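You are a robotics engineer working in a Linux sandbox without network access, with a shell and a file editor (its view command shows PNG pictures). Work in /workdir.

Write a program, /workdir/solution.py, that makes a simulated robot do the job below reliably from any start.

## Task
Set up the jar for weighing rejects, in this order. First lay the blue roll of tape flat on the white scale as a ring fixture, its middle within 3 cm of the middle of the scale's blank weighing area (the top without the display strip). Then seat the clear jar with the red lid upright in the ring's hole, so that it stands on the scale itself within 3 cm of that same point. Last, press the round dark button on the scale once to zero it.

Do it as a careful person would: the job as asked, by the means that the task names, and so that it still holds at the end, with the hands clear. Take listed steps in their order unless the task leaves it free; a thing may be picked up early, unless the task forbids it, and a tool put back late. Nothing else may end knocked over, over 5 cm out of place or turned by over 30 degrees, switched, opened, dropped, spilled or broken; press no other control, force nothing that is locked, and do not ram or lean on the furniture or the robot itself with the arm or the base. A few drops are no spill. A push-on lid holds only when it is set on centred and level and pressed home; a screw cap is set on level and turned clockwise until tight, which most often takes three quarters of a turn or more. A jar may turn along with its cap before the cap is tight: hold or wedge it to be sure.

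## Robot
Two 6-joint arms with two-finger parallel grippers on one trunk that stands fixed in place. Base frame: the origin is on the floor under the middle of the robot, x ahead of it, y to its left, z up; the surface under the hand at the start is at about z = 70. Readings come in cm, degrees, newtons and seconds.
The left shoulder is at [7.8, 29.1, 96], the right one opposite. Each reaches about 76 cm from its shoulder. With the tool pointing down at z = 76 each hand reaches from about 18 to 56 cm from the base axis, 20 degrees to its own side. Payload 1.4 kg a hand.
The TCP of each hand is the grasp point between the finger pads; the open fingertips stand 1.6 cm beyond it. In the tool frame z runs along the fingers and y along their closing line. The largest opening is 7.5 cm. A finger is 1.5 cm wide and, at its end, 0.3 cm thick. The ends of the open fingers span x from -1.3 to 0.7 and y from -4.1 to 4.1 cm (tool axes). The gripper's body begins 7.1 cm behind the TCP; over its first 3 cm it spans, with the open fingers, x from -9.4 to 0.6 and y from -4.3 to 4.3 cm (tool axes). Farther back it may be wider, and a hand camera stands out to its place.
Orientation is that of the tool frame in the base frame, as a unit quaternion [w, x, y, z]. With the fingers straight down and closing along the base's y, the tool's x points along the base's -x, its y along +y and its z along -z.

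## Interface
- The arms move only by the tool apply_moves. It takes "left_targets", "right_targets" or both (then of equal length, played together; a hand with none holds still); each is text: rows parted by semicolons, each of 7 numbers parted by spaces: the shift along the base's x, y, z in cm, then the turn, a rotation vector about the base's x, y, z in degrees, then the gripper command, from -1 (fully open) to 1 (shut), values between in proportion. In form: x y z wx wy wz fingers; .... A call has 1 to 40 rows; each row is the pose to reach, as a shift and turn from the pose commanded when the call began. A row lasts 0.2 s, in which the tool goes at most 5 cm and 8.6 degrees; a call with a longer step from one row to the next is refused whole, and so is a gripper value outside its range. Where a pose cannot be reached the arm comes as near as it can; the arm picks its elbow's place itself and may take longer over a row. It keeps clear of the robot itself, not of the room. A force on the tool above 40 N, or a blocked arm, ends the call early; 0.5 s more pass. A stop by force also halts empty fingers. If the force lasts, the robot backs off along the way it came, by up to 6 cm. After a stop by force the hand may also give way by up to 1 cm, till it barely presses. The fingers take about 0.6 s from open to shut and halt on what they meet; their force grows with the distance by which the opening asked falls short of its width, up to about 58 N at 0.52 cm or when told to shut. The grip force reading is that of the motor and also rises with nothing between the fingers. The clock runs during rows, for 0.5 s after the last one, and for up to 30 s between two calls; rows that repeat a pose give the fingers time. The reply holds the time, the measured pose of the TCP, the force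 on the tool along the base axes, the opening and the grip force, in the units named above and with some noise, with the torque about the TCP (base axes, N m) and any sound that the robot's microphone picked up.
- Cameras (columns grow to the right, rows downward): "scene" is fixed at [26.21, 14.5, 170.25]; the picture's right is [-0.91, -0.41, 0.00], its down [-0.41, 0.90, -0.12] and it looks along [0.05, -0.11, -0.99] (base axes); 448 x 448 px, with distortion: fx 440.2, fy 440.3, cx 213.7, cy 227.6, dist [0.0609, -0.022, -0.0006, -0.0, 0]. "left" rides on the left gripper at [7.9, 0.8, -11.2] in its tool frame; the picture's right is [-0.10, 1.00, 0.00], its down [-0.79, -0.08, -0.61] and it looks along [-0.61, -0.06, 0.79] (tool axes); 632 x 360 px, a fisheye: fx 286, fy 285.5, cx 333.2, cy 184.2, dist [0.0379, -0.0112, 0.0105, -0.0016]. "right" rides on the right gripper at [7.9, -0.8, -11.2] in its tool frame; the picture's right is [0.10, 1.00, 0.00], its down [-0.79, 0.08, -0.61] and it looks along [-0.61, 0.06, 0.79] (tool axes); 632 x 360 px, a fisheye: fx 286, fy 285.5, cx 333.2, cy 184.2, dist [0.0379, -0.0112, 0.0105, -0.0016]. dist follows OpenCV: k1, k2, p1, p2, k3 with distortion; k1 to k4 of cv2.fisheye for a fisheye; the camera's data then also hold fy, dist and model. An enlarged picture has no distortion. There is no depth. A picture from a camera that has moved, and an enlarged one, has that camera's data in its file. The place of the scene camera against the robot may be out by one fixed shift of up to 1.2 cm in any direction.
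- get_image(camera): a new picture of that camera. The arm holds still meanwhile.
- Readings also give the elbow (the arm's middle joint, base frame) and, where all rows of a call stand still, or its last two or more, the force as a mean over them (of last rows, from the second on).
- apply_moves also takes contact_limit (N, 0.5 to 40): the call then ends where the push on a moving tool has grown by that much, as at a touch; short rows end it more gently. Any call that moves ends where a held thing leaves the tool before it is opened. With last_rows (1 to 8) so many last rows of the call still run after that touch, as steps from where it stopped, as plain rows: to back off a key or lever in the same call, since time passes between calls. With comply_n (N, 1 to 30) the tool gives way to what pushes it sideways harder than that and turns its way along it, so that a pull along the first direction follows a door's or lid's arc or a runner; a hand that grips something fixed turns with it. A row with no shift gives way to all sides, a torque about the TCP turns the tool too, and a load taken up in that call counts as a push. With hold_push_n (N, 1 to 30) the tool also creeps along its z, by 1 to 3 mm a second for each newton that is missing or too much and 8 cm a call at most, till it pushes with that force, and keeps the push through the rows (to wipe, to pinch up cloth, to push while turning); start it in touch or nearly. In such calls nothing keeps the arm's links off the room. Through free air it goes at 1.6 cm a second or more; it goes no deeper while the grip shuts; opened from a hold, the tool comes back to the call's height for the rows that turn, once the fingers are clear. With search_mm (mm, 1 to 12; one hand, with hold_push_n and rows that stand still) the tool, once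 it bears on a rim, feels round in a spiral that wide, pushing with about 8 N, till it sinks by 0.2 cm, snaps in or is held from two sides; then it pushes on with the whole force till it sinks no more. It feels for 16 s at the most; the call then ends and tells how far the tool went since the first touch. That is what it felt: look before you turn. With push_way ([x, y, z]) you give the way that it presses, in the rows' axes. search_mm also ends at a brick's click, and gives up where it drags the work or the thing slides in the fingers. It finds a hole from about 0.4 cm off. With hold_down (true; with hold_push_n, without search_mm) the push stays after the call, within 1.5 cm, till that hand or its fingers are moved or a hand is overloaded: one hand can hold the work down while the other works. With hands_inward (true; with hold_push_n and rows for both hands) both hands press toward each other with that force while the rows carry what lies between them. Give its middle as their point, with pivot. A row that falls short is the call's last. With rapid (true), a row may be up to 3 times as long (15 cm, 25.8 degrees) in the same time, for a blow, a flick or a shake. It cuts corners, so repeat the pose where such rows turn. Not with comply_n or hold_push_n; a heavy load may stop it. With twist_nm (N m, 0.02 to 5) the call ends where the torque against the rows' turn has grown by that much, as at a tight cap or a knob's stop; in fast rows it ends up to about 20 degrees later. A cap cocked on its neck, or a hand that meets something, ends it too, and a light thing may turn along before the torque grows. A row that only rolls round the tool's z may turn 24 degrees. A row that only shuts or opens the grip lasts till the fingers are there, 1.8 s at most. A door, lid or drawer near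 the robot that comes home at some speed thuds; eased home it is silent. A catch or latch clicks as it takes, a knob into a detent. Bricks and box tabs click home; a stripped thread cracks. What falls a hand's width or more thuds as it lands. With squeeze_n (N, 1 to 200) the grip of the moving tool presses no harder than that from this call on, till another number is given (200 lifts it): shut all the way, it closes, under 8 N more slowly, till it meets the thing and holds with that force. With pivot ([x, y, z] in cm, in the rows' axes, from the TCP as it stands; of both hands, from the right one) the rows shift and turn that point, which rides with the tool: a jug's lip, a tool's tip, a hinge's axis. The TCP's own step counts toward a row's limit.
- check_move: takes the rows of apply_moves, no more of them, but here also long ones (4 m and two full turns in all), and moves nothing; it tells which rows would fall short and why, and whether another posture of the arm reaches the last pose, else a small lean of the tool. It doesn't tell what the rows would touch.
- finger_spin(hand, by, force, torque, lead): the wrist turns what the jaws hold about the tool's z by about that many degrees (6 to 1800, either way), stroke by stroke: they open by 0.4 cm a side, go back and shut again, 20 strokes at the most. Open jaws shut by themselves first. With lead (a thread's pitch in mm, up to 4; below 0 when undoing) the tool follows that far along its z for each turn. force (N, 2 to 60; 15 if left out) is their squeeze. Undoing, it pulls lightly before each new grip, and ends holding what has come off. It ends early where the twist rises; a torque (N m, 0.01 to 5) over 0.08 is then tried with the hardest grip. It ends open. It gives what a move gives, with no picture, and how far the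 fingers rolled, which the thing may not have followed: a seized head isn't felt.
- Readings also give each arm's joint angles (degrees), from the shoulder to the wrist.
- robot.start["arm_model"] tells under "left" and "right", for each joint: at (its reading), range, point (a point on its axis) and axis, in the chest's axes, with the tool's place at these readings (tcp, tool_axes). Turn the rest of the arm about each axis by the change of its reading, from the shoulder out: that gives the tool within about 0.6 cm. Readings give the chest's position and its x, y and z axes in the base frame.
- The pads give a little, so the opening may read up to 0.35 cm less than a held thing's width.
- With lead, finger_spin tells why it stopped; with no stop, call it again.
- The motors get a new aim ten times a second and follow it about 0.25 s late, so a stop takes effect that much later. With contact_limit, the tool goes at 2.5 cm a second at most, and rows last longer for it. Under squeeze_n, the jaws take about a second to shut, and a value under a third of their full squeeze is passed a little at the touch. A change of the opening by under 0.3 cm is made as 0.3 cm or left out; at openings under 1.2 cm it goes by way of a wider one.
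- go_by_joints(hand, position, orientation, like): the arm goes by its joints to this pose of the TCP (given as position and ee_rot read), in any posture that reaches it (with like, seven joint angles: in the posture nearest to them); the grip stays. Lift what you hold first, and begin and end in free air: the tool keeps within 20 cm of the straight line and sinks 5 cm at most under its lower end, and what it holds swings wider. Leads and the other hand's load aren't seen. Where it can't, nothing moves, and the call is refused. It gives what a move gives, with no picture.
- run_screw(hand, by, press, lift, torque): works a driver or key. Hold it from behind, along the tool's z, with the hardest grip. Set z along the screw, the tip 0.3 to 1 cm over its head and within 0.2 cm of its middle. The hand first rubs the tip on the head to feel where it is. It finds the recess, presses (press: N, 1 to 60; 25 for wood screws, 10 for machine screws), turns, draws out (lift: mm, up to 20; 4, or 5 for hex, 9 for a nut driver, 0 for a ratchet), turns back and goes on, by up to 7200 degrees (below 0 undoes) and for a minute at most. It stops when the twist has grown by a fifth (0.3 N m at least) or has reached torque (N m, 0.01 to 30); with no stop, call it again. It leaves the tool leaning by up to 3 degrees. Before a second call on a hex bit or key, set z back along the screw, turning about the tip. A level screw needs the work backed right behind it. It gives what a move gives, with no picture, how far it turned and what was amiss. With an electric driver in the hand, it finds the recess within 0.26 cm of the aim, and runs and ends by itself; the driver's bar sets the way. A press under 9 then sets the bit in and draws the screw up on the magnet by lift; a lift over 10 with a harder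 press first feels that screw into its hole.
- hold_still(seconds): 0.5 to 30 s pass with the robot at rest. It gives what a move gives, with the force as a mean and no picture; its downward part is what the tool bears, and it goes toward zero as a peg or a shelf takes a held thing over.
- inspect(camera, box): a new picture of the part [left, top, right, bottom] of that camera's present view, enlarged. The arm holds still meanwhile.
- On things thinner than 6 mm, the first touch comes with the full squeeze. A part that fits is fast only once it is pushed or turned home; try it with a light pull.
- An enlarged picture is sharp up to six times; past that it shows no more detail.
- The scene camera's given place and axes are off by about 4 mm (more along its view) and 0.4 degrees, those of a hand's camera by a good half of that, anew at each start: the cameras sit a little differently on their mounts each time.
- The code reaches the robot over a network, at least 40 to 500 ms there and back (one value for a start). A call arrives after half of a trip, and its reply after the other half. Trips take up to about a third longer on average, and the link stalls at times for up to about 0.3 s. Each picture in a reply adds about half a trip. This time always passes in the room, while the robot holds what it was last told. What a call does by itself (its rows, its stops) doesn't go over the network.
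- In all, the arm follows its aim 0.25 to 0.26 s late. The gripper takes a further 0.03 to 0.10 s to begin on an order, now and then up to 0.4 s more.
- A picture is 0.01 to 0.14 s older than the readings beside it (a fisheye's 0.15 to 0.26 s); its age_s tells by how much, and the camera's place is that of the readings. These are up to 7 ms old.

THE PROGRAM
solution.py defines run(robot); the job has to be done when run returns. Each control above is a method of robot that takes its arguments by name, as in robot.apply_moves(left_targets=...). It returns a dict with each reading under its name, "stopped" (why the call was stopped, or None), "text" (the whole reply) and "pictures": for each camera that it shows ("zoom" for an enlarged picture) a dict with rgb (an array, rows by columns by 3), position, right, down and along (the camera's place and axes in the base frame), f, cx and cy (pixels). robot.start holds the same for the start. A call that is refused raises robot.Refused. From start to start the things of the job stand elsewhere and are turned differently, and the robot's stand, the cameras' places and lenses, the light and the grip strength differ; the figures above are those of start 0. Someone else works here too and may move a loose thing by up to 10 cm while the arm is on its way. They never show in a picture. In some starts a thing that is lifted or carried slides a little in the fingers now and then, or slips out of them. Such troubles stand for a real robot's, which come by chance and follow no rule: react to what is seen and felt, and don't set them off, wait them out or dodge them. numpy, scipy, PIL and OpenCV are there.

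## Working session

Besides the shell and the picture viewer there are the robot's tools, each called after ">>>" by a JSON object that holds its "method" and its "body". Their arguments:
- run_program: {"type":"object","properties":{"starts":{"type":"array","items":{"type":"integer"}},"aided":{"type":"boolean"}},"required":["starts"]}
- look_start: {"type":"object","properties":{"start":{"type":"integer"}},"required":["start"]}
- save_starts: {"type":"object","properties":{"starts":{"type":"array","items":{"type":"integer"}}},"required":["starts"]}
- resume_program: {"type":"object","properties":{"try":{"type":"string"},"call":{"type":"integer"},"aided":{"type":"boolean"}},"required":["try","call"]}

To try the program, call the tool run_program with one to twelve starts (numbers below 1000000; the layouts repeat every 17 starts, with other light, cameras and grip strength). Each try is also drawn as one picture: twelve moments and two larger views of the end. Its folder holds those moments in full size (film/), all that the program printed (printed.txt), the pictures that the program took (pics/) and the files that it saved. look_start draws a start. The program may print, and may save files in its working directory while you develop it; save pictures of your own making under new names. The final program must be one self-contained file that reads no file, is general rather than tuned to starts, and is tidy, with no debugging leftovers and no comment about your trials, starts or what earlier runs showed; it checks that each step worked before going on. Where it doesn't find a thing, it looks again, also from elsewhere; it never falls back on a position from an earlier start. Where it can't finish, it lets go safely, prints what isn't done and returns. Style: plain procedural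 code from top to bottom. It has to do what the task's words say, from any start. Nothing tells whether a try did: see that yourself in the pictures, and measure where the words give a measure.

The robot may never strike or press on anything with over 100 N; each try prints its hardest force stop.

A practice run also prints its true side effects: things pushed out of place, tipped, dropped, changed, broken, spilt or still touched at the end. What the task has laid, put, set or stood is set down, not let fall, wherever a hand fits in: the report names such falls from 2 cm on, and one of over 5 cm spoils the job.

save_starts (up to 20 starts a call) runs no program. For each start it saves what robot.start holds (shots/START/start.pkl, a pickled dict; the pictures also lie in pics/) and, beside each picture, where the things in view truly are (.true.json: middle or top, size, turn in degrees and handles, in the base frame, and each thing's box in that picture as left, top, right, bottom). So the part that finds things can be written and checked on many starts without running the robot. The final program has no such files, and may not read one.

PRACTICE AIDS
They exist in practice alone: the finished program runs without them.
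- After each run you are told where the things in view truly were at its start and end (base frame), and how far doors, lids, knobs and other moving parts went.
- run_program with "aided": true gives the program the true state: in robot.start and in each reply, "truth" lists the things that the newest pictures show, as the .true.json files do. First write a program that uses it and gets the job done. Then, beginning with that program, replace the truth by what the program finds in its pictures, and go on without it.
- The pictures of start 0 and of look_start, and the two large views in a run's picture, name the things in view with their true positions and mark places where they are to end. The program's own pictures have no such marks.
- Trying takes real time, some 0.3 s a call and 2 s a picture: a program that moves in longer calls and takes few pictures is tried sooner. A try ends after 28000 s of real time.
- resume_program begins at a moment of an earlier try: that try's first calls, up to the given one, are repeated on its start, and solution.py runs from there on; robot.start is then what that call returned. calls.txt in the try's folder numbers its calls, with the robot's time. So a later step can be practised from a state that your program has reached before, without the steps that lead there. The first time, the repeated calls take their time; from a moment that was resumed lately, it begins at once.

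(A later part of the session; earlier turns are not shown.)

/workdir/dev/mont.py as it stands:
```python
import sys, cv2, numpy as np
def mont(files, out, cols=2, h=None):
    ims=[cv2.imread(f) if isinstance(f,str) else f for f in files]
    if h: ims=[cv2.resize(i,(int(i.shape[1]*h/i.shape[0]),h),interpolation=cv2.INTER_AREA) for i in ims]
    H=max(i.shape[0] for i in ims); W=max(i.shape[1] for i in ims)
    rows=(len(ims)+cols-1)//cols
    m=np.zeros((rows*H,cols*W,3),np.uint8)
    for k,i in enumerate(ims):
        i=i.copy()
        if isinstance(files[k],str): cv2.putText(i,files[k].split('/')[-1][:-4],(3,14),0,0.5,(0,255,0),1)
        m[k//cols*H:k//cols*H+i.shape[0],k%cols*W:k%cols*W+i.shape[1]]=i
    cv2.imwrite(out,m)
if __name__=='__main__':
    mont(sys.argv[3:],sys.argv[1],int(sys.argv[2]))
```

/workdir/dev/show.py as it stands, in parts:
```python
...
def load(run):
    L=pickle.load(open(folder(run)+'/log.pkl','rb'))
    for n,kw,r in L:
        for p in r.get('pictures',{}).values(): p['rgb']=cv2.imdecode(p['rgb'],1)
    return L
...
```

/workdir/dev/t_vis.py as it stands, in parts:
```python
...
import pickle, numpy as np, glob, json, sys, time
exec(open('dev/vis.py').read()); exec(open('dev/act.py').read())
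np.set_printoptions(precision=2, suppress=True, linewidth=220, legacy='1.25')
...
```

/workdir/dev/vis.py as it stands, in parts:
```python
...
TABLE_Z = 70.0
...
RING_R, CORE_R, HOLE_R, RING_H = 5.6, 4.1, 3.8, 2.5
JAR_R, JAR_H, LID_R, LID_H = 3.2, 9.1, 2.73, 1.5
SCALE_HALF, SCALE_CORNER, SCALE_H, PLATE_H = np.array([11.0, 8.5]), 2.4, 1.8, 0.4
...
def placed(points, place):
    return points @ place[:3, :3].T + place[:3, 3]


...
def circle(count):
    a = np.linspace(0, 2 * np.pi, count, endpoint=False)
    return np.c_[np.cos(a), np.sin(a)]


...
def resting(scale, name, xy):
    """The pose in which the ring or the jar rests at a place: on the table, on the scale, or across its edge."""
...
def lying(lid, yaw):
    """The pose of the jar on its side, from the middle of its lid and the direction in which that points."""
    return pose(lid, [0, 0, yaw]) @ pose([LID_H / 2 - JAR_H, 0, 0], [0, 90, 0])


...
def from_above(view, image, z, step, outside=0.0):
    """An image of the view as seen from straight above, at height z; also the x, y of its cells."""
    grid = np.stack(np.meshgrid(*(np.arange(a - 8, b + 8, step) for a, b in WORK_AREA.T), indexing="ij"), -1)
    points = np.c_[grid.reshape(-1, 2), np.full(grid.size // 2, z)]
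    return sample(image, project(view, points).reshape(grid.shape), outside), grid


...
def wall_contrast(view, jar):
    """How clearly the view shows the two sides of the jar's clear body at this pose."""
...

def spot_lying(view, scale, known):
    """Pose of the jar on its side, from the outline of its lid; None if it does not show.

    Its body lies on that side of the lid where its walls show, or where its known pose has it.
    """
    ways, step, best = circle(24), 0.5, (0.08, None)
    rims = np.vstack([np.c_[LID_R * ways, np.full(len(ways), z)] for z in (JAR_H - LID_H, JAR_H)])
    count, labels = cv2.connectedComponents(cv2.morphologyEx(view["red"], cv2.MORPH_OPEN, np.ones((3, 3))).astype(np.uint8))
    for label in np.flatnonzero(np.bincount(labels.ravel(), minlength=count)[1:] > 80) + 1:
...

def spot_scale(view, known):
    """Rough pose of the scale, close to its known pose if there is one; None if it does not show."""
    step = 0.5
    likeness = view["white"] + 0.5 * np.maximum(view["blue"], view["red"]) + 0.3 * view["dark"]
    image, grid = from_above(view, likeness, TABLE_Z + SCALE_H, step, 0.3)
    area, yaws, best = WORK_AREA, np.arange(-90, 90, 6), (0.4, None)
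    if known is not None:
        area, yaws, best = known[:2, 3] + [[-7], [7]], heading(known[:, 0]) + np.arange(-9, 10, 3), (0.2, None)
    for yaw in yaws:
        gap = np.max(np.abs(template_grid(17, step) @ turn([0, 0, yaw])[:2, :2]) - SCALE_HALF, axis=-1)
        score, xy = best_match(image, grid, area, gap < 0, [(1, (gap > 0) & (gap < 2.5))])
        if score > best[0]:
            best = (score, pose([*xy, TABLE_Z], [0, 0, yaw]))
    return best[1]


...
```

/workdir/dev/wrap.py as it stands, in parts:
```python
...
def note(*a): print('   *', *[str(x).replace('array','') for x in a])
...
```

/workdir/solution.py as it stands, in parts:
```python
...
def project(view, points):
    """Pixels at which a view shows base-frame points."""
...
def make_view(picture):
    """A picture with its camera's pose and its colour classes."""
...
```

```bash
cd /workdir; cat dev/t_lie.py dev/show.py dev/lines.py dev/summ.py dev/t_false.py; ls runs; ls runs/015_start36
```

```text
"""Offline: lying-jar fits on logged hand pictures. args RUN_START from"""
import sys; sys.path.insert(0,'dev'); sys.path.insert(0,'.')
from show import load
import solution as S, numpy as np, time
class R:
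    def get_image(self, camera): return self.r
def replay(run, first, last=999, quiet=True):
    L=load(run); rob=R()
    s={"robot":rob,"reading":L[0][2],"arms":L[0][2]['arm_model'],"things":{},"levelled":set(),"tilt":{h:np.zeros(3) for h in S.HANDS},"mounts":{h:[] for h in S.HANDS}}
    note=S.note
    for i,(n,kw,r) in enumerate(L[:last+1]):
        if 'left_position' in r: s['reading']=r
        if n=='get_image' and (i<8 or i>=first):
            rob.r=r; S.note=(lambda *a:None) if i<first else note
            if i>=first: print(i,kw['camera'],[(t['name'],t['centre'],t['tilt']) for t in r.get('truth',[]) if 'jar' in t['name']])
            t0=time.time(); f=S.locate(s,S.look(s,kw['camera']),('ring','jar')); s['things']={**f,**s['things']}
    S.note=note
if __name__=='__main__': replay(sys.argv[1],*map(int,sys.argv[2:]))
import sys, pickle, cv2, numpy as np, glob
sys.path.insert(0,'dev')
from mont import mont
def folder(run):
    run=str(run)
    if '_' in run:
        a,b=run.split('_'); return f'runs/{int(a):03d}_start{b}'
    return glob.glob(f'runs/{int(run):03d}_*')[0]
def load(run):
    L=pickle.load(open(folder(run)+'/log.pkl','rb'))
    for n,kw,r in L:
        for p in r.get('pictures',{}).values(): p['rgb']=cv2.imdecode(p['rgb'],1)
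    return L
if __name__=='__main__':
    L=load(sys.argv[1]); ims=[]
    for a in sys.argv[3:]:
        im=list(L[int(a)][2]['pictures'].values())[0]['rgb'][:,:,::-1].copy()
        cv2.putText(im,a,(4,18),0,0.6,(0,255,0),2); ims.append(im)
    mont(ims,'pics/m1.png',int(sys.argv[2]),h=360)
import sys, re
sys.path.insert(0,'dev')
from show import folder
a,b=int(sys.argv[2]),int(sys.argv[3]); n=0
for l in open(folder(sys.argv[1])+'/printed.txt'):
    m=re.match(r'(\d+) ',l)
    if m: n=int(m.group(1))
    if a<=n<=b and l.strip():
        l=re.sub(r'stopped in row (\d+) \(\w+ hand\): the force on the tool changed.*',r'TOUCH\1',l)
        l=l.replace("get_image {'camera': ",'img ').replace("{'contact_limit': ",'cl').replace(", ('btn', -0.0)","")
        print(re.sub(r' +',' ',l.rstrip())[:210])
"""One line a try: events from the logs (and from the truth, where aided)."""
import sys, glob, pickle, re, numpy as np
np.set_printoptions(precision=1, suppress=True, linewidth=200, legacy='1.25')
def tr(r, name):
    for t in r.get('truth', []):
        if t['name'] == name: return t
def summ(d):
    L = pickle.load(open(d + '/log.pkl', 'rb'))
    out = []; last = {}; rd = L[0][2]; was = {}
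    for i, (n, kw, r) in enumerate(L):
        if 'left_position' in r: rd = r
        if r.get('heard'): out.append((i, f"{r['heard']}"))
        if r.get('stopped'): out.append((i, "STOP " + re.sub(r'.*hand\): ', '', r['stopped'])[:30]))
        for name in ('masking tape', 'reject jar', 'kitchen scale'):
            t = tr(r, name)
            if not t: continue
            c = np.array(t['centre'])
            held = any(np.linalg.norm(c - rd[h + '_position']) < (7 if 'tape' in name else 4) and rd[h + '_gripper_force'] > 5 and (1 < rd[h + '_opening'] < 3 if 'tape' in name else rd[h + '_opening'] > 5) for h in ('left', 'right'))
            if held:
                if t['tilt'] > 3 and t['tilt'] > was.get(name, 0) + 1: out.append((i, f"held {name[-4:]} tilt {t['tilt']}"))
                was[name] = max(t['tilt'], was.get(name, 0))
            else:
                if name in last and np.linalg.norm(c - last[name]) > 0.45:
                    out.append((i, f"{'let' if name in was else 'MOVED'} {name[-4:]} {c - last[name]} tilt {t['tilt']}"))
                was.pop(name, None)
            last[name] = c
    n = 0; end = ''
    for l in open(d + '/printed.txt'):
        m = re.match(r'(\d+) ', l)
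        if m: n = int(m.group(1))
        elif re.match(r'\s+\* (held up|zero before True)', l): out.append((n, l.strip()[2:]))
        elif l.strip() and not l.startswith(' '): end += l.strip()[:100]
    e = L[-1][2]; fin = ''
    if tr(e, 'kitchen scale pan') and tr(e, 'reject jar') and tr(e, 'masking tape'):
        p = np.array(tr(e, 'kitchen scale pan')['top'][:2])
        fin = ' '.join('%.1f@%.1f' % (np.linalg.norm(tr(e, k)['centre'][:2] - p), tr(e, k)['centre'][2]) for k in ('masking tape', 'reject jar'))
        fin += ' d%.1f' % np.linalg.norm(np.subtract(tr(e, 'masking tape')['centre'][:2], tr(e, 'reject jar')['centre'][:2]))
    print(d.split('/')[-1], len(L), 'calls', '%.0fs' % rd['time'], fin, end, ' | '.join(f'{i} {x}' for i, x in sorted(out)))
for a in sys.argv[1:]:
    pat = f'runs/{int(a.split("_")[0]):03d}_start' + (a.split('_')[1] if '_' in a else '*')
    for d in sorted(glob.glob(pat), key=lambda x: int(x.split('start')[1])): summ(d)
import sys; sys.path.insert(0,'dev'); sys.path.insert(0,'.')
from show import load
import solution as S, numpy as np, glob
from multiprocessing import Pool
def job(run):
    L=load(run); out=[]; rd=L[0][2]
    for i,(n,kw,r) in enumerate(L):
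        if 'left_position' in r: rd=r
        if n=='get_image' and kw['camera']!='scene' and rd[kw['camera']+'_gripper_force']<4:
            t=[t for t in r['truth'] if t['name']=='reject jar']
            if t and t[0]['tilt']>10: continue
            got=[]; S.note=lambda *a: got.append(a)
            S.spot_lying(S.make_view(r['pictures'][kw['camera']]),None)
            for k in range(0,len(got),2): out.append((got[k][3],max(got[k][4],got[k+1][4]),run,i))
    return out
if __name__=='__main__':
    runs=[d.split('/')[1].replace('start','').lstrip('0') for d in glob.glob('runs/01[01]_*')]
    res=sorted(sum(Pool(8).map(job,runs),[]))
    print(len(res)); print(res[:25])
002_start0
003_start0
006_start0
007_start1
007_start2
007_start3
007_start4
007_start5
007_start6
008_start10
008_start11
008_start12
008_start13
008_start14
008_start15
008_start16
008_start17
008_start18
008_start7
008_start8
008_start9
009_start12
009_start17
009_start5
010_start17
010_start19
010_start20
010_start21
010_start23
010_start24
010_start25
010_start26
010_start27
010_start28
010_start30
010_start5
011_start19
011_start20
011_start23
011_start25
011_start30
012_start30
013_start30
014_start30
015_start31
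015_start32
015_start33
015_start34
015_start35
015_start36
015_start37
015_start38
015_start39
015_start40
calls.txt
film
film.png
log.pkl
pics
printed.txt
solution.py
```

```bash
cd /workdir; python dev/lines.py 15_36 40 75 | cut -c1-230
```

```text
40 t46.7 r 7 by [ 0. 0. 11.44 0. 0. 0. -0.23] -> [37.34 4.4 86.33] F [0.1, -0.9, -1.5] op 4.58 0.0
41 t49.6 r 11 by [ -6.34 -36.4 8.67 -2.27 2.31 -59.85 -1. ] -> [ 31.2 -31.76 95.69] F [5.4, -1.4, 1.2] op 7.48 0.1
42 img 'scene'} [('tape', [42.1, 2.4, 73.0], 0), (' jar', [32.8, 30.2, 74.4], 0)]
 * scene {'scale': (([41.36, 1.37, 69.88]), -0.1, 0.95), 'ring': (([43.42, 1.83, 71.68]), 0, 0.82), 'jar': (([34.09, 29.58, 69.88]), 0, 0.81)}
43 img 'left'} [('tape', [42.1, 2.4, 73.0], 0), (' jar', [32.8, 30.2, 74.4], 0)]
 * left [-1.76 0.55 0. ] {'scale': (([40.05, 1.69, 69.7 ]), 0.1, 0.85), 'ring': (([42.18, 2.16, 71.5 ]), 0, 0.88), 'jar': (([32.77, 30.2 , 69.7 ]), 0, 0.81)}
44 img 'right'} [('tape', [42.1, 2.4, 73.0], 0), (' jar', [32.8, 30.2, 74.4], 0)]
 * right [-1.44 0.3 0. ] {'scale': (([39.12, 2.29, 69.8 ]), 1.9, 0.8), 'ring': (([41.2 , 2.87, 71.6 ]), 0, 0.94)}
 * plan jar 2.845618202610936 left [0. 1. 0.] [ 0. 0. -1.] [33.79 29.58 74.88]
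45 t52.4 l 4 by [ 2.95 -2.35 -6.14 1.18 -0.57 -0.23 -1. ] -> [34.03 29.67 89.16] F [-1.5, 1.5, 2.3] op 7.5 0.0
46 img 'left'} [('tape', [42.1, 2.4, 73.0], 0), (' jar', [32.8, 30.2, 74.4], 0)]
 * left [-1.72 0.59 0. ] {'scale': (([39.98, 1.56, 69.69]), 0.1, 0.84), 'ring': (([42.11, 2.03, 71.49]), 0, 0.95), 'jar': (([32.82, 30.08, 69.69]), 0, 0.8)}
47 t54.0 l 3 by [-1.51 0.41 -5.27 0.8 0.67 0.47 -1. ] -> [32.6 29.97 84. ] F [0.4, 0.4, 1.2] op 7.5 0.0
48 img 'left'} [('tape', [42.1, 2.4, 73.0], 0), (' jar', [32.8, 30.2, 74.4], 0)]
 * left [-1.97 0.52 0. ] {'scale': (([40.03, 1.62, 69.88]), 0.1, 0.61), 'ring': (([42.15, 2.15, 71.68]), 0, 0.92), 'jar': (([32.7 , 30.19, 69.88]), 0, 0.9)}
49 t55.4 l 2 by [-0.2 0.22 -1.82 0.37 -0.28 -0. -1. ] -> [32.31 30.1 82.08] F [-1.2, -0.5, 1.2] op 7.5 0.0
50 img 'left'} [('tape', [42.1, 2.4, 73.0], 0), (' jar', [32.8, 30.2, 74.4], 0)]
 * left [-1.75 0.28 0. ] {'scale': (([40.1 , 2.04, 69.92]), 0.0, 0.6), 'ring': (([42.2 , 2.38, 71.72]), 0, 0.91), 'jar': (([32.71, 30.27, 69.92]), 0, 0.94)}
51 t56.9 l 2 by [ 0.1 0.17 -0.86 -0.2 0.08 -0.11 -1. ] -> [32.43 30.27 81.18] F [-0.3, -1.3, 2.1] op 7.5 0.1
52 t58.9 l 7 by [-0.02 0. -3.41 -0.2 0.08 -0.23 -1. ] -> [32.5 30.28 77.86] F [1.0, -1.8, 2.0] op 7.5 0.1
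53 t60.7 l 6 by [-0.09 -0.01 -2.94 -0.2 0.19 0. -1. ] -> [32.46 30.34 74.97] F [-0.3, -0.6, 2.0] op 7.5 0.1
 * before grip [0.05 0.07 0.05]
54 t63.0 l 4 by [0. 0. 0. 0. 0. 0. 1.] {'squeeze_n': 15} -> [32.45 30.34 74.96] F [0.3, 0.2, 2.9] op 6.31 14.6
55 img 'left'} [('tape', [42.1, 2.4, 73.0], 0), (' jar', [32.8, 30.2, 74.4], 0)]
 * held jar 5.236572248956349
56 t64.6 l 4 by [0. 0. 3.28 0. 0. 0. 1. ] -> [31.86 30.35 77.49] F [0.7, -0.8, -2.4] op 6.31 15.3
57 t66.9 l 7 by [ 3.29 -7.09 0.75 -0.03 -1.34 -11.39 1. ] -> [35.47 23.37 78.79] F [4.0, -1.6, -0.4] op 5.14 0.1 stopped in row 7 (left hand): the held thing left the tool; the commanded pose is now the measure
58 t68.5 l 5 by [0. 0. 7.21 0. 0. 0. 1. ] -> [35.24 23.47 85.74] F [-0.4, -0.3, -3.1] op 2.46 0.1
59 t70.2 l 5 by [-4.24 8.53 9.26 0.02 0.83 11.38 -1. ] -> [31.34 31.72 95.22] F [1.6, -1.1, -1.9] op 7.5 0.1
60 img 'scene'} [('tape', [42.1, 2.4, 73.0], 0), (' jar', [40.9, 25.2, 73.2], 90)]
 * weak jar [43.3 21.2 70. ] [42.16 22.38 69.91] 0.08
 * scene {'scale': (([41.35, 1.37, 69.91]), -0.2, 0.95), 'ring': (([43.4 , 1.83, 71.71]), 0, 0.84)}
61 img 'left'} [('tape', [42.1, 2.4, 73.0], 0), (' jar', [40.9, 25.2, 73.2], 90)]
 * weak jar [40.9 24.5 70. ] [40.35 25.01 69.74] 0.06
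 * lying? [44.71 22.66 72.95] -37 1.015 0.303
 * lying? [44.71 22.66 72.95] 143 1.015 0.007
 * left [-1.78 0.48 0. ] {'scale': (([40.12, 1.79, 69.75]), 0.2, 0.86), 'ring': (([42.24, 2.24, 71.55]), 0, 0.89)}
62 img 'right'} [('tape', [42.1, 2.4, 73.0], 0), (' jar', [40.9, 25.2, 73.2], 90)]
 * weak jar [39.7 15.2 70. ] [38.63 16.62 69.84] 0.17
 * lying? [42.5 23.79 72.95] 145 0.17 0.009
 * lying? [42.5 23.79 72.95] 325 0.17 0.292
 * right [-1.39 0.23 0. ] {'scale': (([39.12, 2.27, 69.84]), 1.9, 0.8), 'ring': (([41.19, 2.85, 71.64]), 0, 0.97), 'jar': (([35.64, 28.56, 72.95]), 90, 0)}
 * plan jar 500.0 None
63 img 'scene'} [('tape', [42.1, 2.4, 73.0], 0), (' jar', [40.9, 25.2, 73.2], 90)]
 * weak jar [43.3 21.2 70. ] [42.15 22.39 69.91] 0.08
 * scene {'scale': (([41.35, 1.37, 69.91]), -0.2, 0.94), 'ring': (([43.41, 1.83, 71.71]), 0, 0.85)}
64 img 'left'} [('tape', [42.1, 2.4, 73.0], 0), (' jar', [40.9, 25.2, 73.2], 90)]
 * weak jar [40.9 24.2 70. ] [40.38 25.07 69.72] 0.05
 * lying? [44.73 22.61 72.92] -37 1.061 0.305
 * lying? [44.73 22.61 72.92] 143 1.061 0.019
 * left [-1.77 0.53 0. ] {'scale': (([40.11, 1.78, 69.73]), 0.2, 0.87), 'ring': (([42.22, 2.22, 71.53]), 0, 0.88)}
65 img 'right'} [('tape', [42.1, 2.4, 73.0], 0), (' jar', [40.9, 25.2, 73.2], 90)]
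 * weak jar [39.7 15.2 70. ] [41.25 14.45 69.84] 0.05
 * lying? [42.5 23.78 72.95] 145 0.169 0.01
 * lying? [42.5 23.78 72.95] 325 0.169 0.291
 * right [-1.4 0.23 0. ] {'scale': (([39.12, 2.26, 69.84]), 1.9, 0.8), 'ring': (([41.18, 2.84, 71.64]), 0, 0.99), 'jar': (([35.64, 28.55, 72.95]), 90, 0)}
 * plan jar 500.0 None
66 img 'scene'} [('tape', [42.1, 2.4, 73.0], 0), (' jar', [40.9, 25.2, 73.2], 90)]
 * weak jar [43.3 21.2 70. ] [42.15 22.37 69.91] 0.08
 * scene {'scale': (([41.35, 1.37, 69.91]), -0.2, 0.94), 'ring': (([43.41, 1.83, 71.71]), 0, 0.85)}
67 img 'left'} [('tape', [42.1, 2.4, 73.0], 0), (' jar', [40.9, 25.2, 73.2], 90)]
 * weak jar [40.9 24.2 70. ] [40.35 25.02 69.73] 0.05
 * lying? [44.73 22.61 72.91] 143 1.028 0.017
 * lying? [44.73 22.61 72.91] 323 1.028 0.302
 * left [-1.78 0.53 0. ] {'scale': (([40.1 , 1.79, 69.73]), 0.3, 0.86), 'ring': (([42.23, 2.23, 71.53]), 0, 0.86)}
68 img 'right'} [('tape', [42.1, 2.4, 73.0], 0), (' jar', [40.9, 25.2, 73.2], 90)]
 * weak jar [39.7 15.2 70. ] [40.89 15.57 69.85] 0.14
 * lying? [42.5 23.8 72.96] 145 0.162 0.008
 * lying? [42.5 23.8 72.96] 325 0.162 0.286
 * right [-1.39 0.21 0. ] {'scale': (([39.12, 2.26, 69.85]), 1.9, 0.8), 'ring': (([41.19, 2.84, 71.65]), 0, 0.99), 'jar': (([35.65, 28.57, 72.96]), 90, 0)}
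 * plan jar 500.0 None
69 img 'scene'} [('tape', [42.1, 2.4, 73.0], 0), (' jar', [40.9, 25.2, 73.2], 90)]
 * weak jar [43.3 21.2 70. ] [42.14 22.36 69.91] 0.08
 * scene {'scale': (([41.35, 1.37, 69.9 ]), -0.2, 0.93), 'ring': (([43.41, 1.83, 71.7 ]), 0, 0.85)}
70 img 'left'} [('tape', [42.1, 2.4, 73.0], 0), (' jar', [40.9, 25.2, 73.2], 90)]
 * weak jar [40.9 24.2 70. ] [40.36 25.01 69.7 ] 0.05
 * lying? [44.71 22.63 72.91] -37 0.917 0.3
 * lying? [44.71 22.63 72.91] 143 0.917 0.016
 * left [-1.77 0.55 0. ] {'scale': (([40.1 , 1.78, 69.71]), 0.3, 0.85), 'ring': (([42.22, 2.24, 71.51]), 0, 0.89)}
71 img 'right'} [('tape', [42.1, 2.4, 73.0], 0), (' jar', [40.9, 25.2, 73.2], 90)]
 * weak jar [39.7 15.5 70. ] [38.63 16.61 69.86] 0.15
 * lying? [42.52 23.81 72.95] 146 0.181 0.007
 * lying? [42.52 23.81 72.95] 326 0.181 0.283
 * right [-1.4 0.21 0. ] {'scale': (([39.12, 2.26, 69.85]), 1.9, 0.8), 'ring': (([41.18, 2.83, 71.65]), 0, 0.96), 'jar': (([35.61, 28.49, 72.95]), 90, 0)}
 * plan jar 500.0 None
72 img 'scene'} [('tape', [42.1, 2.4, 73.0], 0), (' jar', [40.9, 25.2, 73.2], 90)]
 * weak jar [43.3 21.2 70. ] [42.16 22.41 69.91] 0.08
 * scene {'scale': (([41.35, 1.37, 69.91]), -0.2, 0.94), 'ring': (([43.41, 1.83, 71.71]), 0, 0.86)}
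73 img 'left'} [('tape', [42.1, 2.4, 73.0], 0), (' jar', [40.9, 25.2, 73.2], 90)]
 * weak jar [40.9 24.2 70. ] [40.37 25.06 69.7 ] 0.05
 * lying? [44.67 22.63 72.93] -37 1.006 0.3
 * lying? [44.67 22.63 72.93] 143 1.006 0.021
 * left [-1.77 0.57 0. ] {'scale': (([40.09, 1.77, 69.71]), 0.3, 0.86), 'ring': (([42.21, 2.23, 71.51]), 0, 0.88)}
74 img 'right'} [('tape', [42.1, 2.4, 73.0], 0), (' jar', [40.9, 25.2, 73.2], 90)]
 * weak jar [39.7 15.2 70. ] [38.63 16.62 69.86] 0.17
 * lying? [42.52 23.76 72.94] 144 0.158 0.01
 * lying? [42.52 23.76 72.94] 324 0.158 0.307
 * right [-1.4 0.2 0. ] {'scale': (([39.12, 2.26, 69.86]), 1.9, 0.8), 'ring': (([41.18, 2.84, 71.66]), 0, 0.99), 'jar': (([35.77, 28.67, 72.94]), 90, 0)}
 * plan jar 500.0 None
75 img 'scene'} [('tape', [42.1, 2.4, 73.0], 0), (' jar', [40.9, 25.2, 73.2], 90)]
 * weak jar [43.3 21.2 70. ] [42.15 22.37 69.91] 0.08
 * scene {'scale': (([41.35, 1.37, 69.91]), -0.2, 0.95), 'ring': (([43.4 , 1.83, 71.71]), 0, 0.88)}
```

```bash
cd /workdir; python dev/lines.py 15_38 55 72 | cut -c1-200; python dev/summ.py 10 11 15 | cut -c1-330
```

```text
55 img 'left'} [('tape', [46.9, 1.9, 73.0], 0), (' jar', [33.3, 26.7, 74.4], 0)]
 * left [-2.07 -0.61 0. ] {'scale': (([44.8 , 1.42, 70. ]), -0.4, 0.42), 'jar': (([33.21, 26.85, 70. ]), 0, 0.83)}
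56 t61.4 l 2 by [ 0.06 0.21 -0.95 0.28 -0.01 0.18 -1. ] -> [32.98 26.94 81.24] F [0.4, -0.5, 1.8] op 7.5 0.0
57 t63.4 l 7 by [-0.05 -0.02 -3.44 0.28 -0.01 0.18 -1. ] -> [33.02 27. 77.7 ] F [-0.1, 0.1, 1.0] op 7.5 0.0
58 t65.2 l 6 by [-0.09 -0.08 -2.75 -0.49 0.1 -0.22 -1. ] -> [32.93 27.05 74.91] F [-0.3, -0.4, 1.3] op 7.5 0.0
 * before grip [ 0. 0.13 -0.04]
59 t67.5 l 4 by [0. 0. 0. 0. 0. 0. 1.] {'squeeze_n': 15} -> [32.88 27.05 74.86] F [-1.1, -0.3, 2.1] op 6.36 14.5
60 img 'left'} [('tape', [46.9, 1.9, 73.0], 0), (' jar', [33.3, 26.9, 74.4], 1)]
 * held jar 5.107948325446673
61 t69.1 l 4 by [0. 0. 3.25 0. 0. 0. 1. ] -> [32.23 27.15 77.43] F [0.7, 0.4, -2.7] op 6.36 14.6
62 t71.1 l 7 by [ 4.2 -6.45 0.68 -0.08 -1.53 -3.66 1. ] -> [36.73 20.6 78.6 ] F [-2.1, 1.5, 0.2] op 6.3 12.3
63 t72.9 l 6 by [ 3.24 -6.25 1.18 0.86 0.79 -3.7 1. ] -> [40.12 14.37 79.94] F [-1.9, 2.3, 0.8] op 5.25 15.5 stopped in row 6 (left hand): the held thing left the tool; the commanded pose is now the m
64 img 'left'} [('tape', [46.9, 1.9, 73.0], 0), (' jar', [39.4, 15.0, 74.5], 4)]
65 t74.7 l 5 by [0. 0. 5.19 0. 0. 0. 1. ] -> [39.79 14.61 84.34] F [0.2, 0.7, -3.3] op 5.22 13.8
66 t76.3 l 6 by [-3.31 6. -0.64 -0.5 -1.14 11.24 1. ] -> [36.83 20.2 84.25] F [0.6, -1.0, 0.3] op 4.41 0.0 stopped in row 6 (left hand): the held thing left the tool; the commanded pose is now the mea
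67 t78.1 l 6 by [-5.83 11.8 10.75 0.71 10.79 12.38 -1. ] -> [30.8 32.07 94.67] F [-5.0, -0.3, -2.5] op 7.5 0.0
68 img 'scene'} [('tape', [46.9, 1.9, 73.0], 0), (' jar', [42.1, 20.9, 73.2], 90)]
 * weak jar [44.5 19.7 70. ] [43.42 19.56 69.68] 0.24
 * scene {'scale': (([45.42, 1.49, 69.68]), -0.1, 0.93), 'ring': (([47.36, 1.47, 71.48]), 0, 0.94)}
69 img 'left'} [('tape', [46.9, 1.9, 73.0], 0), (' jar', [42.1, 20.9, 73.2], 90)]
 * lying? [46.67 22.42 72.31] 221 1.538 0.017
 * lying? [46.67 22.42 72.31] 401 1.538 0.015
 * left [-1.38 -0.91 0. ] {'scale': (([44.4 , 1.38, 69.84]), -1.2, 0.79), 'ring': (([46.37, 1.3 , 71.64]), 0, 0.93)}
70 img 'right'} [('tape', [46.9, 1.9, 73.0], 0), (' jar', [42.1, 20.9, 73.2], 90)]
 * weak jar [45.1 12.8 70. ] [43.78 14.48 69.76] 0.07
 * lying? [49.09 21.43 72.87] 2 0.95 0.33
 * lying? [49.09 21.43 72.87] 182 0.95 0.008
 * right [-0.49 -2.94 0. ] {'scale': (([46.7 , 1.23, 69.77]), -2.5, 0.79), 'ring': (([48.65, 1.16, 71.57]), 0, 1.0)}
71 t81.1 l 5 by [-6.8 13.93 3.33 -1.75 0.22 -0.09 -1. ] -> [24.11 45.97 98.3 ] F [-1.1, -1.5, -2.2] op 7.5 0.1
72 t82.7 r 5 by [ -7.26 -14.07 2.16 1.29 0.61 0.22 -1. ] -> [ 23.95 -45.94 97.96] F [-1.0, 1.1, -1.9] op 7.5 0.1
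010_start5 86 calls 92s 0.2@73.0 0.4@76.2 d0.3 Done. 59 let  jar [-0.2  0.2 -1.2] tilt 0 | 76 click
010_start17 84 calls 94s 0.4@73.0 0.5@76.2 d0.6 Done. 74 click
010_start19 60 calls 62s 0.2@73.0 54.6@3.2 d54.6 Not done: could not find the jar; the scale is not zeroed. 44 STOP the held thing left the tool;  | 44 let  jar [-34.1   6.7 -69.9] tilt 101 | 44 thud, thud | 45 MOVED  jar [ 1.5  0.5 -1.3] tilt 90
010_start20 73 calls 99s 0.1@73.0 26.0@74.7 d26.1 Not done: could not find the jar; the scale is not zeroed. 9 MOVED tape [ 0.9 -6.9  0.1] tilt 0 | 10 MOVED tape [ 0.3 -2.3 -0.1] tilt 0 | 57 STOP the held thing left the tool;  | 57 let  jar [-1.   0.   0.4] tilt 6 | 58 MOVED  jar [-0.4  0.   4.4] tilt 5 | 59 MOVED  jar [16.4  1.
010_start21 85 calls 94s 0.3@73.0 0.7@76.2 d0.4 Done. 75 click
010_start23 61 calls 66s  Not done: could not find the jar; the scale is not zeroed. 45 STOP the held thing left the tool;  | 45 let  jar [-0.3  0.1  1.2] tilt 3 | 46 MOVED  jar [-0.4  0.1  3.9] tilt 3 | 47 MOVED  jar [ -6.8  33.5 -74.1] tilt 157 | 47 thud, thud | 48 MOVED  jar [2.2 2.  0.1] tilt 151 | 49 MOVED  jar [ 6.8  2.8 -
010_start24 80 calls 90s 0.3@73.0 0.2@76.2 d0.1 Done. 70 click
010_start25 62 calls 78s 0.4@73.0 39.5@73.2 d39.1 Not done: could not find the jar; the scale is not zeroed. 20 held tape tilt 4 | 45 held  jar tilt 4 | 47 STOP the held thing left the tool;  | 47 let  jar [ 2.4  1.3 -4.7] tilt 142 | 48 MOVED  jar [ 7.  18.1 -2.2] tilt 90 | 49 MOVED  jar [0.6 0.3 0. ] tilt 90 | 50 MOVED  jar [0.
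010_start26 82 calls 117s 0.1@73.0 0.3@76.2 d0.3 Done. 72 click
010_start27 81 calls 87s 0.8@73.0 0.8@76.2 d0.1 Done. 17 held tape tilt 5 | 26 let tape [ 0.   0.  -0.9] tilt 0 | 46 held  jar tilt 4 | 71 click
010_start28 84 calls 109s 0.2@73.0 0.1@76.2 d0.3 Done. 74 click
010_start30 62 calls 79s 0.1@73.0 37.4@73.2 d37.4 Not done: could not find the jar; the scale is not zeroed. 46 STOP the held thing left the tool;  | 46 let  jar [-6.3  3.4 -0.6] tilt 80 | 47 MOVED  jar [ 1.  -0.6 -0.6] tilt 90
011_start19 80 calls 82s 0.1@73.0 0.1@76.2 d0.1 Done. 17 held tape tilt 4 | 70 click
011_start20 112 calls 148s 0.4@73.0 0.5@76.2 d0.1 Done. 19 STOP the held thing left the tool;  | 29 MOVED tape [1.8 7.9 0. ] tilt 0 | 30 MOVED tape [0.1 0.5 0. ] tilt 0 | 102 click
011_start23 141 calls 152s 0.1@73.0 0.2@76.2 d0.1 Done. 19 held tape tilt 4 | 47 STOP the held thing left the tool;  | 47 let  jar [  7.2 -13.1  -2.6] tilt 7 | 51 MOVED  jar [-7.8 13.3  2. ] tilt 2 | 51 MOVED tape [-2.2  3.9  0. ] tilt 0 | 53 MOVED  jar [0.1 0.2 3.6] tilt 2 | 54 MOVED  jar [ 0.8 -0.3 -4.5] tilt 3 | 55 MOVED  jar
011_start25 90 calls 112s 0.4@73.0 0.3@76.2 d0.1 Done. 8 MOVED tape [-3.4 -5.1  0.1] tilt 0 | 9 MOVED tape [-1.9 -2.8 -0.1] tilt 0 | 29 held tape tilt 5 | 36 let tape [-0.1 -0.1 -0.6] tilt 0 | 80 click
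011_start30 92 calls 121s 0.2@73.0 0.3@76.2 d0.2 Done. 8 MOVED tape [-4.  -3.4  0. ] tilt 0 | 9 MOVED tape [-0.9 -0.8  0. ] tilt 0 | 82 click
015_start31 93 calls 100s 0.6@73.0 0.8@76.2 d0.3 Done. 80 click
015_start32 101 calls 155s 0.4@73.0 0.3@76.2 d0.1 Done. 8 MOVED tape [2.6 5.6 0.1] tilt 0 | 9 MOVED tape [ 0.3  0.6 -0.1] tilt 0 | 88 click
015_start33 88 calls 99s 0.3@73.0 0.2@76.2 d0.1 Done. 29 let tape [ 0.1  0.  -0.6] tilt 0 | 75 click
015_start34 97 calls 139s 0.4@73.0 0.7@76.2 d0.4 Done. 57 held up [ 0.38 -0.32  2.37] | 84 click
015_start35 94 calls 113s 0.2@73.0 0.2@76.2 d0.1 Done. 81 click
015_start36 84 calls 70s 0.5@73.0 23.2@73.2 d22.8 Not done: the jar is not seated in the ring; the scale is not zeroed. 8 MOVED tape [1.6 6.9 0.1] tilt 0 | 9 MOVED tape [ 0.3  1.4 -0.1] tilt 0 | 29 held tape tilt 4 | 57 STOP the held thing left the tool;  | 57 let  jar [ 9.2 -5.7 -3.3] tilt 101 | 58 MOVED  jar [-0.5  0.6 -0.4] t
015_start37 90 calls 118s 0.4@73.0 0.4@76.2 d0.1 Done. 77 click
015_start38 81 calls 89s 0.1@73.0 19.5@73.2 d19.6 Not done: could not find the jar; the scale is not zeroed. 8 MOVED tape [ 1.  -6.1  0. ] tilt 0 | 63 STOP the held thing left the tool;  | 63 let  jar [ 2.2 -5.5 -3.6] tilt 4 | 65 MOVED  jar [-0.5  0.3  4.4] tilt 4 | 66 MOVED  jar [ 7.6  6.7 -3.9] tilt 128 | 66 STOP the held thin
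015_start39 102 calls 105s 0.2@73.0 0.1@76.2 d0.2 Done. 8 MOVED tape [2.3 5.7 0. ] tilt 0 | 10 MOVED tape [1.3 3.1 0. ] tilt 0 | 73 let  jar [ 0.1  0.  -0.5] tilt 0 | 89 click
015_start40 101 calls 111s 0.2@73.0 0.5@76.2 d0.4 Done. 58 held up [ 0.46 -0.33  2.08] | 63 held up [ 0.38 -0.39  2.37] | 88 click
```

```bash
cd /workdir; cat > dev/t_mask.py <<'EOF'
import sys; sys.path.insert(0,'dev'); sys.path.insert(0,'.')
from show import load
from mont import mont
import solution as S, numpy as np, cv2
ims=[]
for run,i in [a.split(':') for a in sys.argv[1:]]:
    L=load(run); r=L[int(i)][2]; p=list(r['pictures'].values())[0]; v=S.make_view(p)
    c=[t for t in r['truth'] if t['name']=='reject jar'][0]
    print(run,i,c)
    px=S.project(v,np.array(c['centre'],float))[0]
    d=np.linalg.norm(np.array(c['centre'])-v['pose'][:3,3]); h=9*v['f']/d
    M=np.array([[180/h,0,180-px[0]*180/h],[0,180/h,180-px[1]*180/h]])
    im=cv2.warpAffine(p['rgb'][:,:,::-1].copy(),M,(360,360),flags=cv2.INTER_CUBIC); m=cv2.warpAffine(v['red'],M,(360,360))>0.5
    cs,_=cv2.findContours(m.astype(np.uint8),cv2.RETR_LIST,cv2.CHAIN_APPROX_NONE); cv2.drawContours(im,cs,-1,(0,255,0),1)
    cv2.putText(im,f'{run}:{i}',(4,18),0,0.6,(0,255,255),2); ims.append(im)
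mont(ims,'pics/m1.png',4,h=360)
EOF
python dev/t_mask.py 15_36:61 15_36:62 15_36:60 15_38:69 15_38:70 15_38:74 10_30:49 10_25:50 | cut -c1-250
```

```text
15_36 61 {'name': 'reject jar', 'centre': [40.9, 25.2, 73.2], 'size': [6.4, 6.4, 8.8], 'yaw': -125.0, 'tilt': 90, 'foot_top_z': [68.8, 77.6]}
15_36 62 {'name': 'reject jar', 'centre': [40.9, 25.2, 73.2], 'size': [6.4, 6.4, 8.8], 'yaw': -125.0, 'tilt': 90, 'foot_top_z': [68.8, 77.6]}
15_36 60 {'name': 'reject jar', 'centre': [40.9, 25.2, 73.2], 'size': [6.4, 6.4, 8.8], 'yaw': -125.0, 'tilt': 90, 'foot_top_z': [68.8, 77.6]}
15_38 69 {'name': 'reject jar', 'centre': [42.1, 20.9, 73.2], 'size': [6.4, 6.4, 8.8], 'yaw': -77.0, 'tilt': 90, 'foot_top_z': [69.7, 76.7]}
15_38 70 {'name': 'reject jar', 'centre': [42.1, 20.9, 73.2], 'size': [6.4, 6.4, 8.8], 'yaw': -77.0, 'tilt': 90, 'foot_top_z': [69.7, 76.7]}
15_38 74 {'name': 'reject jar', 'centre': [42.1, 20.9, 73.2], 'size': [6.4, 6.4, 8.8], 'yaw': -77.0, 'tilt': 90, 'foot_top_z': [69.7, 76.7]}
10_30 49 {'name': 'reject jar', 'centre': [33.7, 43.5, 73.2], 'size': [6.4, 6.4, 8.8], 'yaw': 85.0, 'tilt': 90, 'foot_top_z': [70.0, 76.4]}
10_25 50 {'name': 'reject jar', 'centre': [46.8, 46.2, 73.2], 'size': [6.4, 6.4, 8.8], 'yaw': 29.0, 'tilt': 90, 'foot_top_z': [69.0, 77.4]}
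```

View /workdir/pics/m1.png

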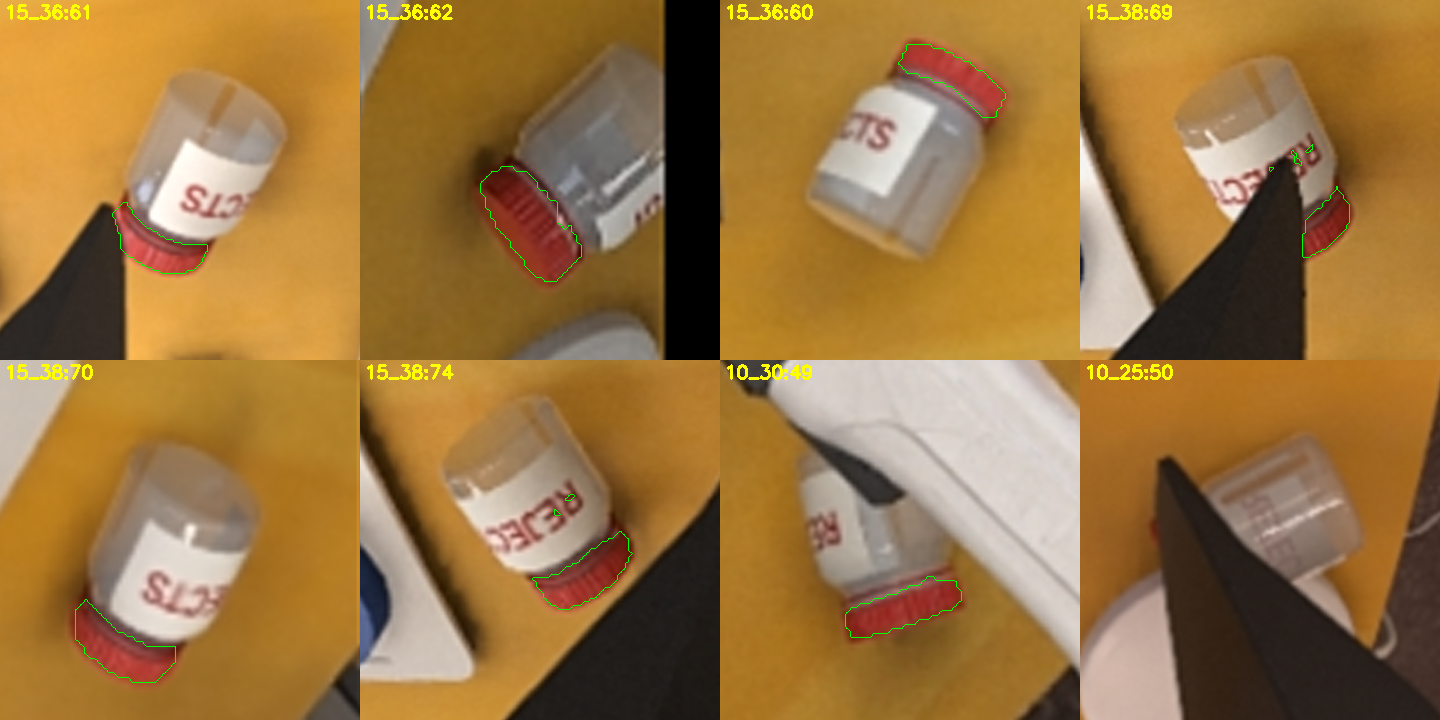

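```bash
cd /workdir; python - <<'EOF'
import re
p='dev/vis.py'; t=open(p).read()
a=t.index('def spot_lying('); b=t.index('def spot_scale(')
new='''def lid_in_sight(view, jar):
    """Points of the lid (the jar's axes) that neither the lid itself nor the jar's body hides from the view."""
    eye = placed(view["pose"][:3, 3], np.linalg.inv(jar))
    points = np.vstack([np.c_[LID_R * circle(36), np.full(36, z)] for z in np.linspace(JAR_H - LID_H, JAR_H, 5)])
    rays = eye - points
    facing = (np.sum(rays[:, :2] * points[:, :2], axis=1) > 0) | ((points[:, 2] == JAR_H) & (eye[2] > JAR_H))
    at_shoulder = points + rays * (points[:, 2:] - SHOULDER_H) / np.maximum(-rays[:, 2:], 1e-3)
    return points[facing & (np.linalg.norm(at_shoulder[:, :2], axis=1) > JAR_R - 0.2)]


def spot_lying(view, scale, known):
    """Pose of the jar on its side, from the outline of its lid; None if it does not show.

    Its body lies on that side of the lid where its walls show, or where its known pose has it.
    """
    ways, step, best = circle(24), 0.5, (0.08, None)
    count, labels = cv2.connectedComponents(cv2.morphologyEx(view["red"], cv2.MORPH_OPEN, np.ones((3, 3))).astype(np.uint8))
    for label in np.flatnonzero(np.bincount(labels.ravel(), minlength=count)[1:] > 80) + 1:
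        image, grid = from_above(view, (labels == label).astype(np.float32), TABLE_Z + JAR_R, step)
        if not 5 < image.sum() * step ** 2 < 120:
            continue
        lid = resting(scale, "jar", np.tensordot(image, grid) / image.sum())[:3, 3] + [0, 0, JAR_R]
        extent = np.max(np.argwhere(labels == label)[:, ::-1] @ ways.T, axis=0) + 0.4
        size = np.linalg.norm(lid - view["pose"][:3, 3]) / view["f"]

        def misses(x, points):
            shown = project(view, placed(points, lying(lid + x[:3], x[3])))
            return np.r_[(np.max(shown @ ways.T, axis=0) - extent) * size + x[4], 0.5 * x[2], 2 * x[4]]

        for yaw in range(0, 360, 45):
            x = np.array([0, 0, 0, yaw, 0.0])
            for _ in range(3):
                points = lid_in_sight(view, lying(lid + x[:3], x[3]))
                x = least_squares(misses, x, x_scale="jac", max_nfev=6, args=(points,)).x if len(points) else x
            jar = lying(lid + x[:3], x[3])
            cost = 0.5 * np.sum(misses(x, points) ** 2) if len(points) else np.inf
            score = wall_contrast(view, jar) - 0.2 * cost + (0 if known is None else 0.1 * jar[:3, 2] @ known[:3, 2])
            if cost < 0.6: note('lying?', placed(np.array([0, 0, 4.4]), jar), round(x[3] % 360), round(cost, 3), round(wall_contrast(view, jar), 3))
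            if cost < 0.3 and score > best[0]:
                best = (score, jar)
    return best[1]


'''
t=t[:a]+new+t[b:]
t=t.replace("JAR_R, JAR_H, LID_R, LID_H = 3.2, 9.1, 2.73, 1.5","JAR_R, JAR_H, SHOULDER_H, LID_R, LID_H = 3.2, 9.1, 6.4, 2.73, 1.5")
open(p,'w').write(t)
EOF
cat dev/vis.py dev/act.py dev/wrap.py > solution.py
(python dev/t_lie.py 15_36 60 62; python dev/t_lie.py 15_38 68 81;  python dev/t_lie.py 10_30 48 62; python dev/t_lie.py 10_25 48 62) | grep -v "weak\|\* scene\|\* left\|\* right\|scene \[" | uniq | cut -c1-150
```

```text
61 left [('reject jar', [40.9, 25.2, 73.2], 90), ('jar lid', [44.2, 22.9, 73.2], 90)]
   * lying? [41.02 25.4  73.04] 322 0.105 0.302
   * lying? [40.8  25.08 73.04] 329 0.09 0.187
62 right [('reject jar', [40.9, 25.2, 73.2], 90), ('jar lid', [44.2, 22.9, 73.2], 90)]
   * lying? [39.23 26.   72.95] 325 0.173 0.293
   * lying? [45.88 21.51 72.9 ] 146 0.346 0.012
   * lying? [39.23 26.   72.95] 325 0.173 0.293
   * lying? [39.25 26.01 72.95] 325 0.173 0.298
69 left [('reject jar', [42.1, 20.9, 73.2], 90), ('jar lid', [45.9, 21.9, 73.2], 90)]
70 right [('reject jar', [42.1, 20.9, 73.2], 90), ('jar lid', [45.9, 21.9, 73.2], 90)]
   * lying? [44.72 19.86 72.93] 19 0.212 0.209
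   * lying? [44.64 20.31 72.95] 10 0.175 0.278
   * lying? [44.72 19.86 72.93] 19 0.212 0.209
74 left [('reject jar', [42.1, 20.9, 73.2], 90), ('jar lid', [45.9, 21.9, 73.2], 90)]
   * lying? [41.53 20.68 73.01] 4 0.169 0.189
   * lying? [41.63 20.6  72.98] 6 0.19 0.211
75 right [('reject jar', [42.1, 20.9, 73.2], 90), ('jar lid', [45.9, 21.9, 73.2], 90)]
   * lying? [45.42 20.21 72.88] 14 0.361 0.238
   * lying? [45.55 20.74 72.83] 7 0.438 0.297
   * lying? [45.42 20.21 72.88] 14 0.361 0.238
79 left [('reject jar', [42.1, 20.9, 73.2], 90), ('jar lid', [45.9, 21.9, 73.2], 90)]
   * lying? [42.01 20.94 73.08] 10 0.063 0.354
   * lying? [42.09 20.84 73.07] 12 0.064 0.338
   * lying? [50.1 22.5 73.1] 192 0.385 0.006
   * lying? [42.01 20.94 73.08] 10 0.063 0.354
80 right [('reject jar', [42.1, 20.9, 73.2], 90), ('jar lid', [45.9, 21.9, 73.2], 90)]
   * lying? [43.92 20.82 73.05] 12 0.09 0.324
   * lying? [43.84 20.91 73.07] 9 0.092 0.331
   * lying? [52.07 22.03 73.05] 185 0.443 0.004
   * lying? [43.84 20.91 73.07] 9 0.092 0.331
50 left [('reject jar', [33.7, 43.5, 73.2], 90), ('jar lid', [30.2, 45.4, 73.2], 90)]
   * lying? [27.09 47.37 73.  ] 330 0.124 0.004
   * lying? [33.91 43.37 73.  ] 150 0.124 0.25
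   * lying? [33.93 43.4  72.98] 150 0.128 0.258
   * lying? [27.09 47.37 73.  ] 330 0.124 0.004
51 right [('reject jar', [33.7, 43.5, 73.2], 90), ('jar lid', [30.2, 45.4, 73.2], 90)]
55 left [('reject jar', [33.7, 43.5, 73.2], 90), ('jar lid', [30.2, 45.4, 73.2], 90)]
   * lying? [26.91 47.78 73.01] 333 0.457 0.014
   * lying? [34.12 44.03 73.09] 152 0.051 0.283
   * lying? [26.91 47.78 73.01] 333 0.457 0.014
56 right [('reject jar', [33.7, 43.5, 73.2], 90), ('jar lid', [30.2, 45.4, 73.2], 90)]
60 left [('reject jar', [33.7, 43.5, 73.2], 90), ('jar lid', [30.2, 45.4, 73.2], 90)]
61 right [('reject jar', [33.7, 43.5, 73.2], 90), ('jar lid', [30.2, 45.4, 73.2], 90)]
50 left [('reject jar', [46.8, 46.2, 73.2], 90), ('jar lid', [48.8, 42.6, 73.2], 90)]
51 right [('reject jar', [46.8, 46.2, 73.2], 90), ('jar lid', [48.8, 42.6, 73.2], 90)]
55 left [('reject jar', [46.8, 46.2, 73.2], 90), ('jar lid', [48.8, 42.6, 73.2], 90)]
   * lying? [47.04 45.75 73.  ] 299 0.142 0.246
   * lying? [50.8  38.5  73.03] 115 0.453 0.007
   * lying? [47.04 45.75 73.  ] 299 0.142 0.246
56 right [('reject jar', [46.8, 46.2, 73.2], 90), ('jar lid', [48.8, 42.6, 73.2], 90)]
60 left [('reject jar', [46.8, 46.2, 73.2], 90), ('jar lid', [48.8, 42.6, 73.2], 90)]
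   * lying? [46.97 46.39 73.13] 295 0.135 0.258
   * lying? [46.99 46.4  73.13] 295 0.135 0.258
   * lying? [46.97 46.39 73.13] 295 0.135 0.258
61 right [('reject jar', [46.8, 46.2, 73.2], 90), ('jar lid', [48.8, 42.6, 73.2], 90)]
   * lying? [44.12 47.9  73.1 ] 252 0.428 0.0
   * lying? [43.95 47.97 73.09] 255 0.436 0.0
   * lying? [40.98 47.41 73.21] 299 0.123 0.0
```

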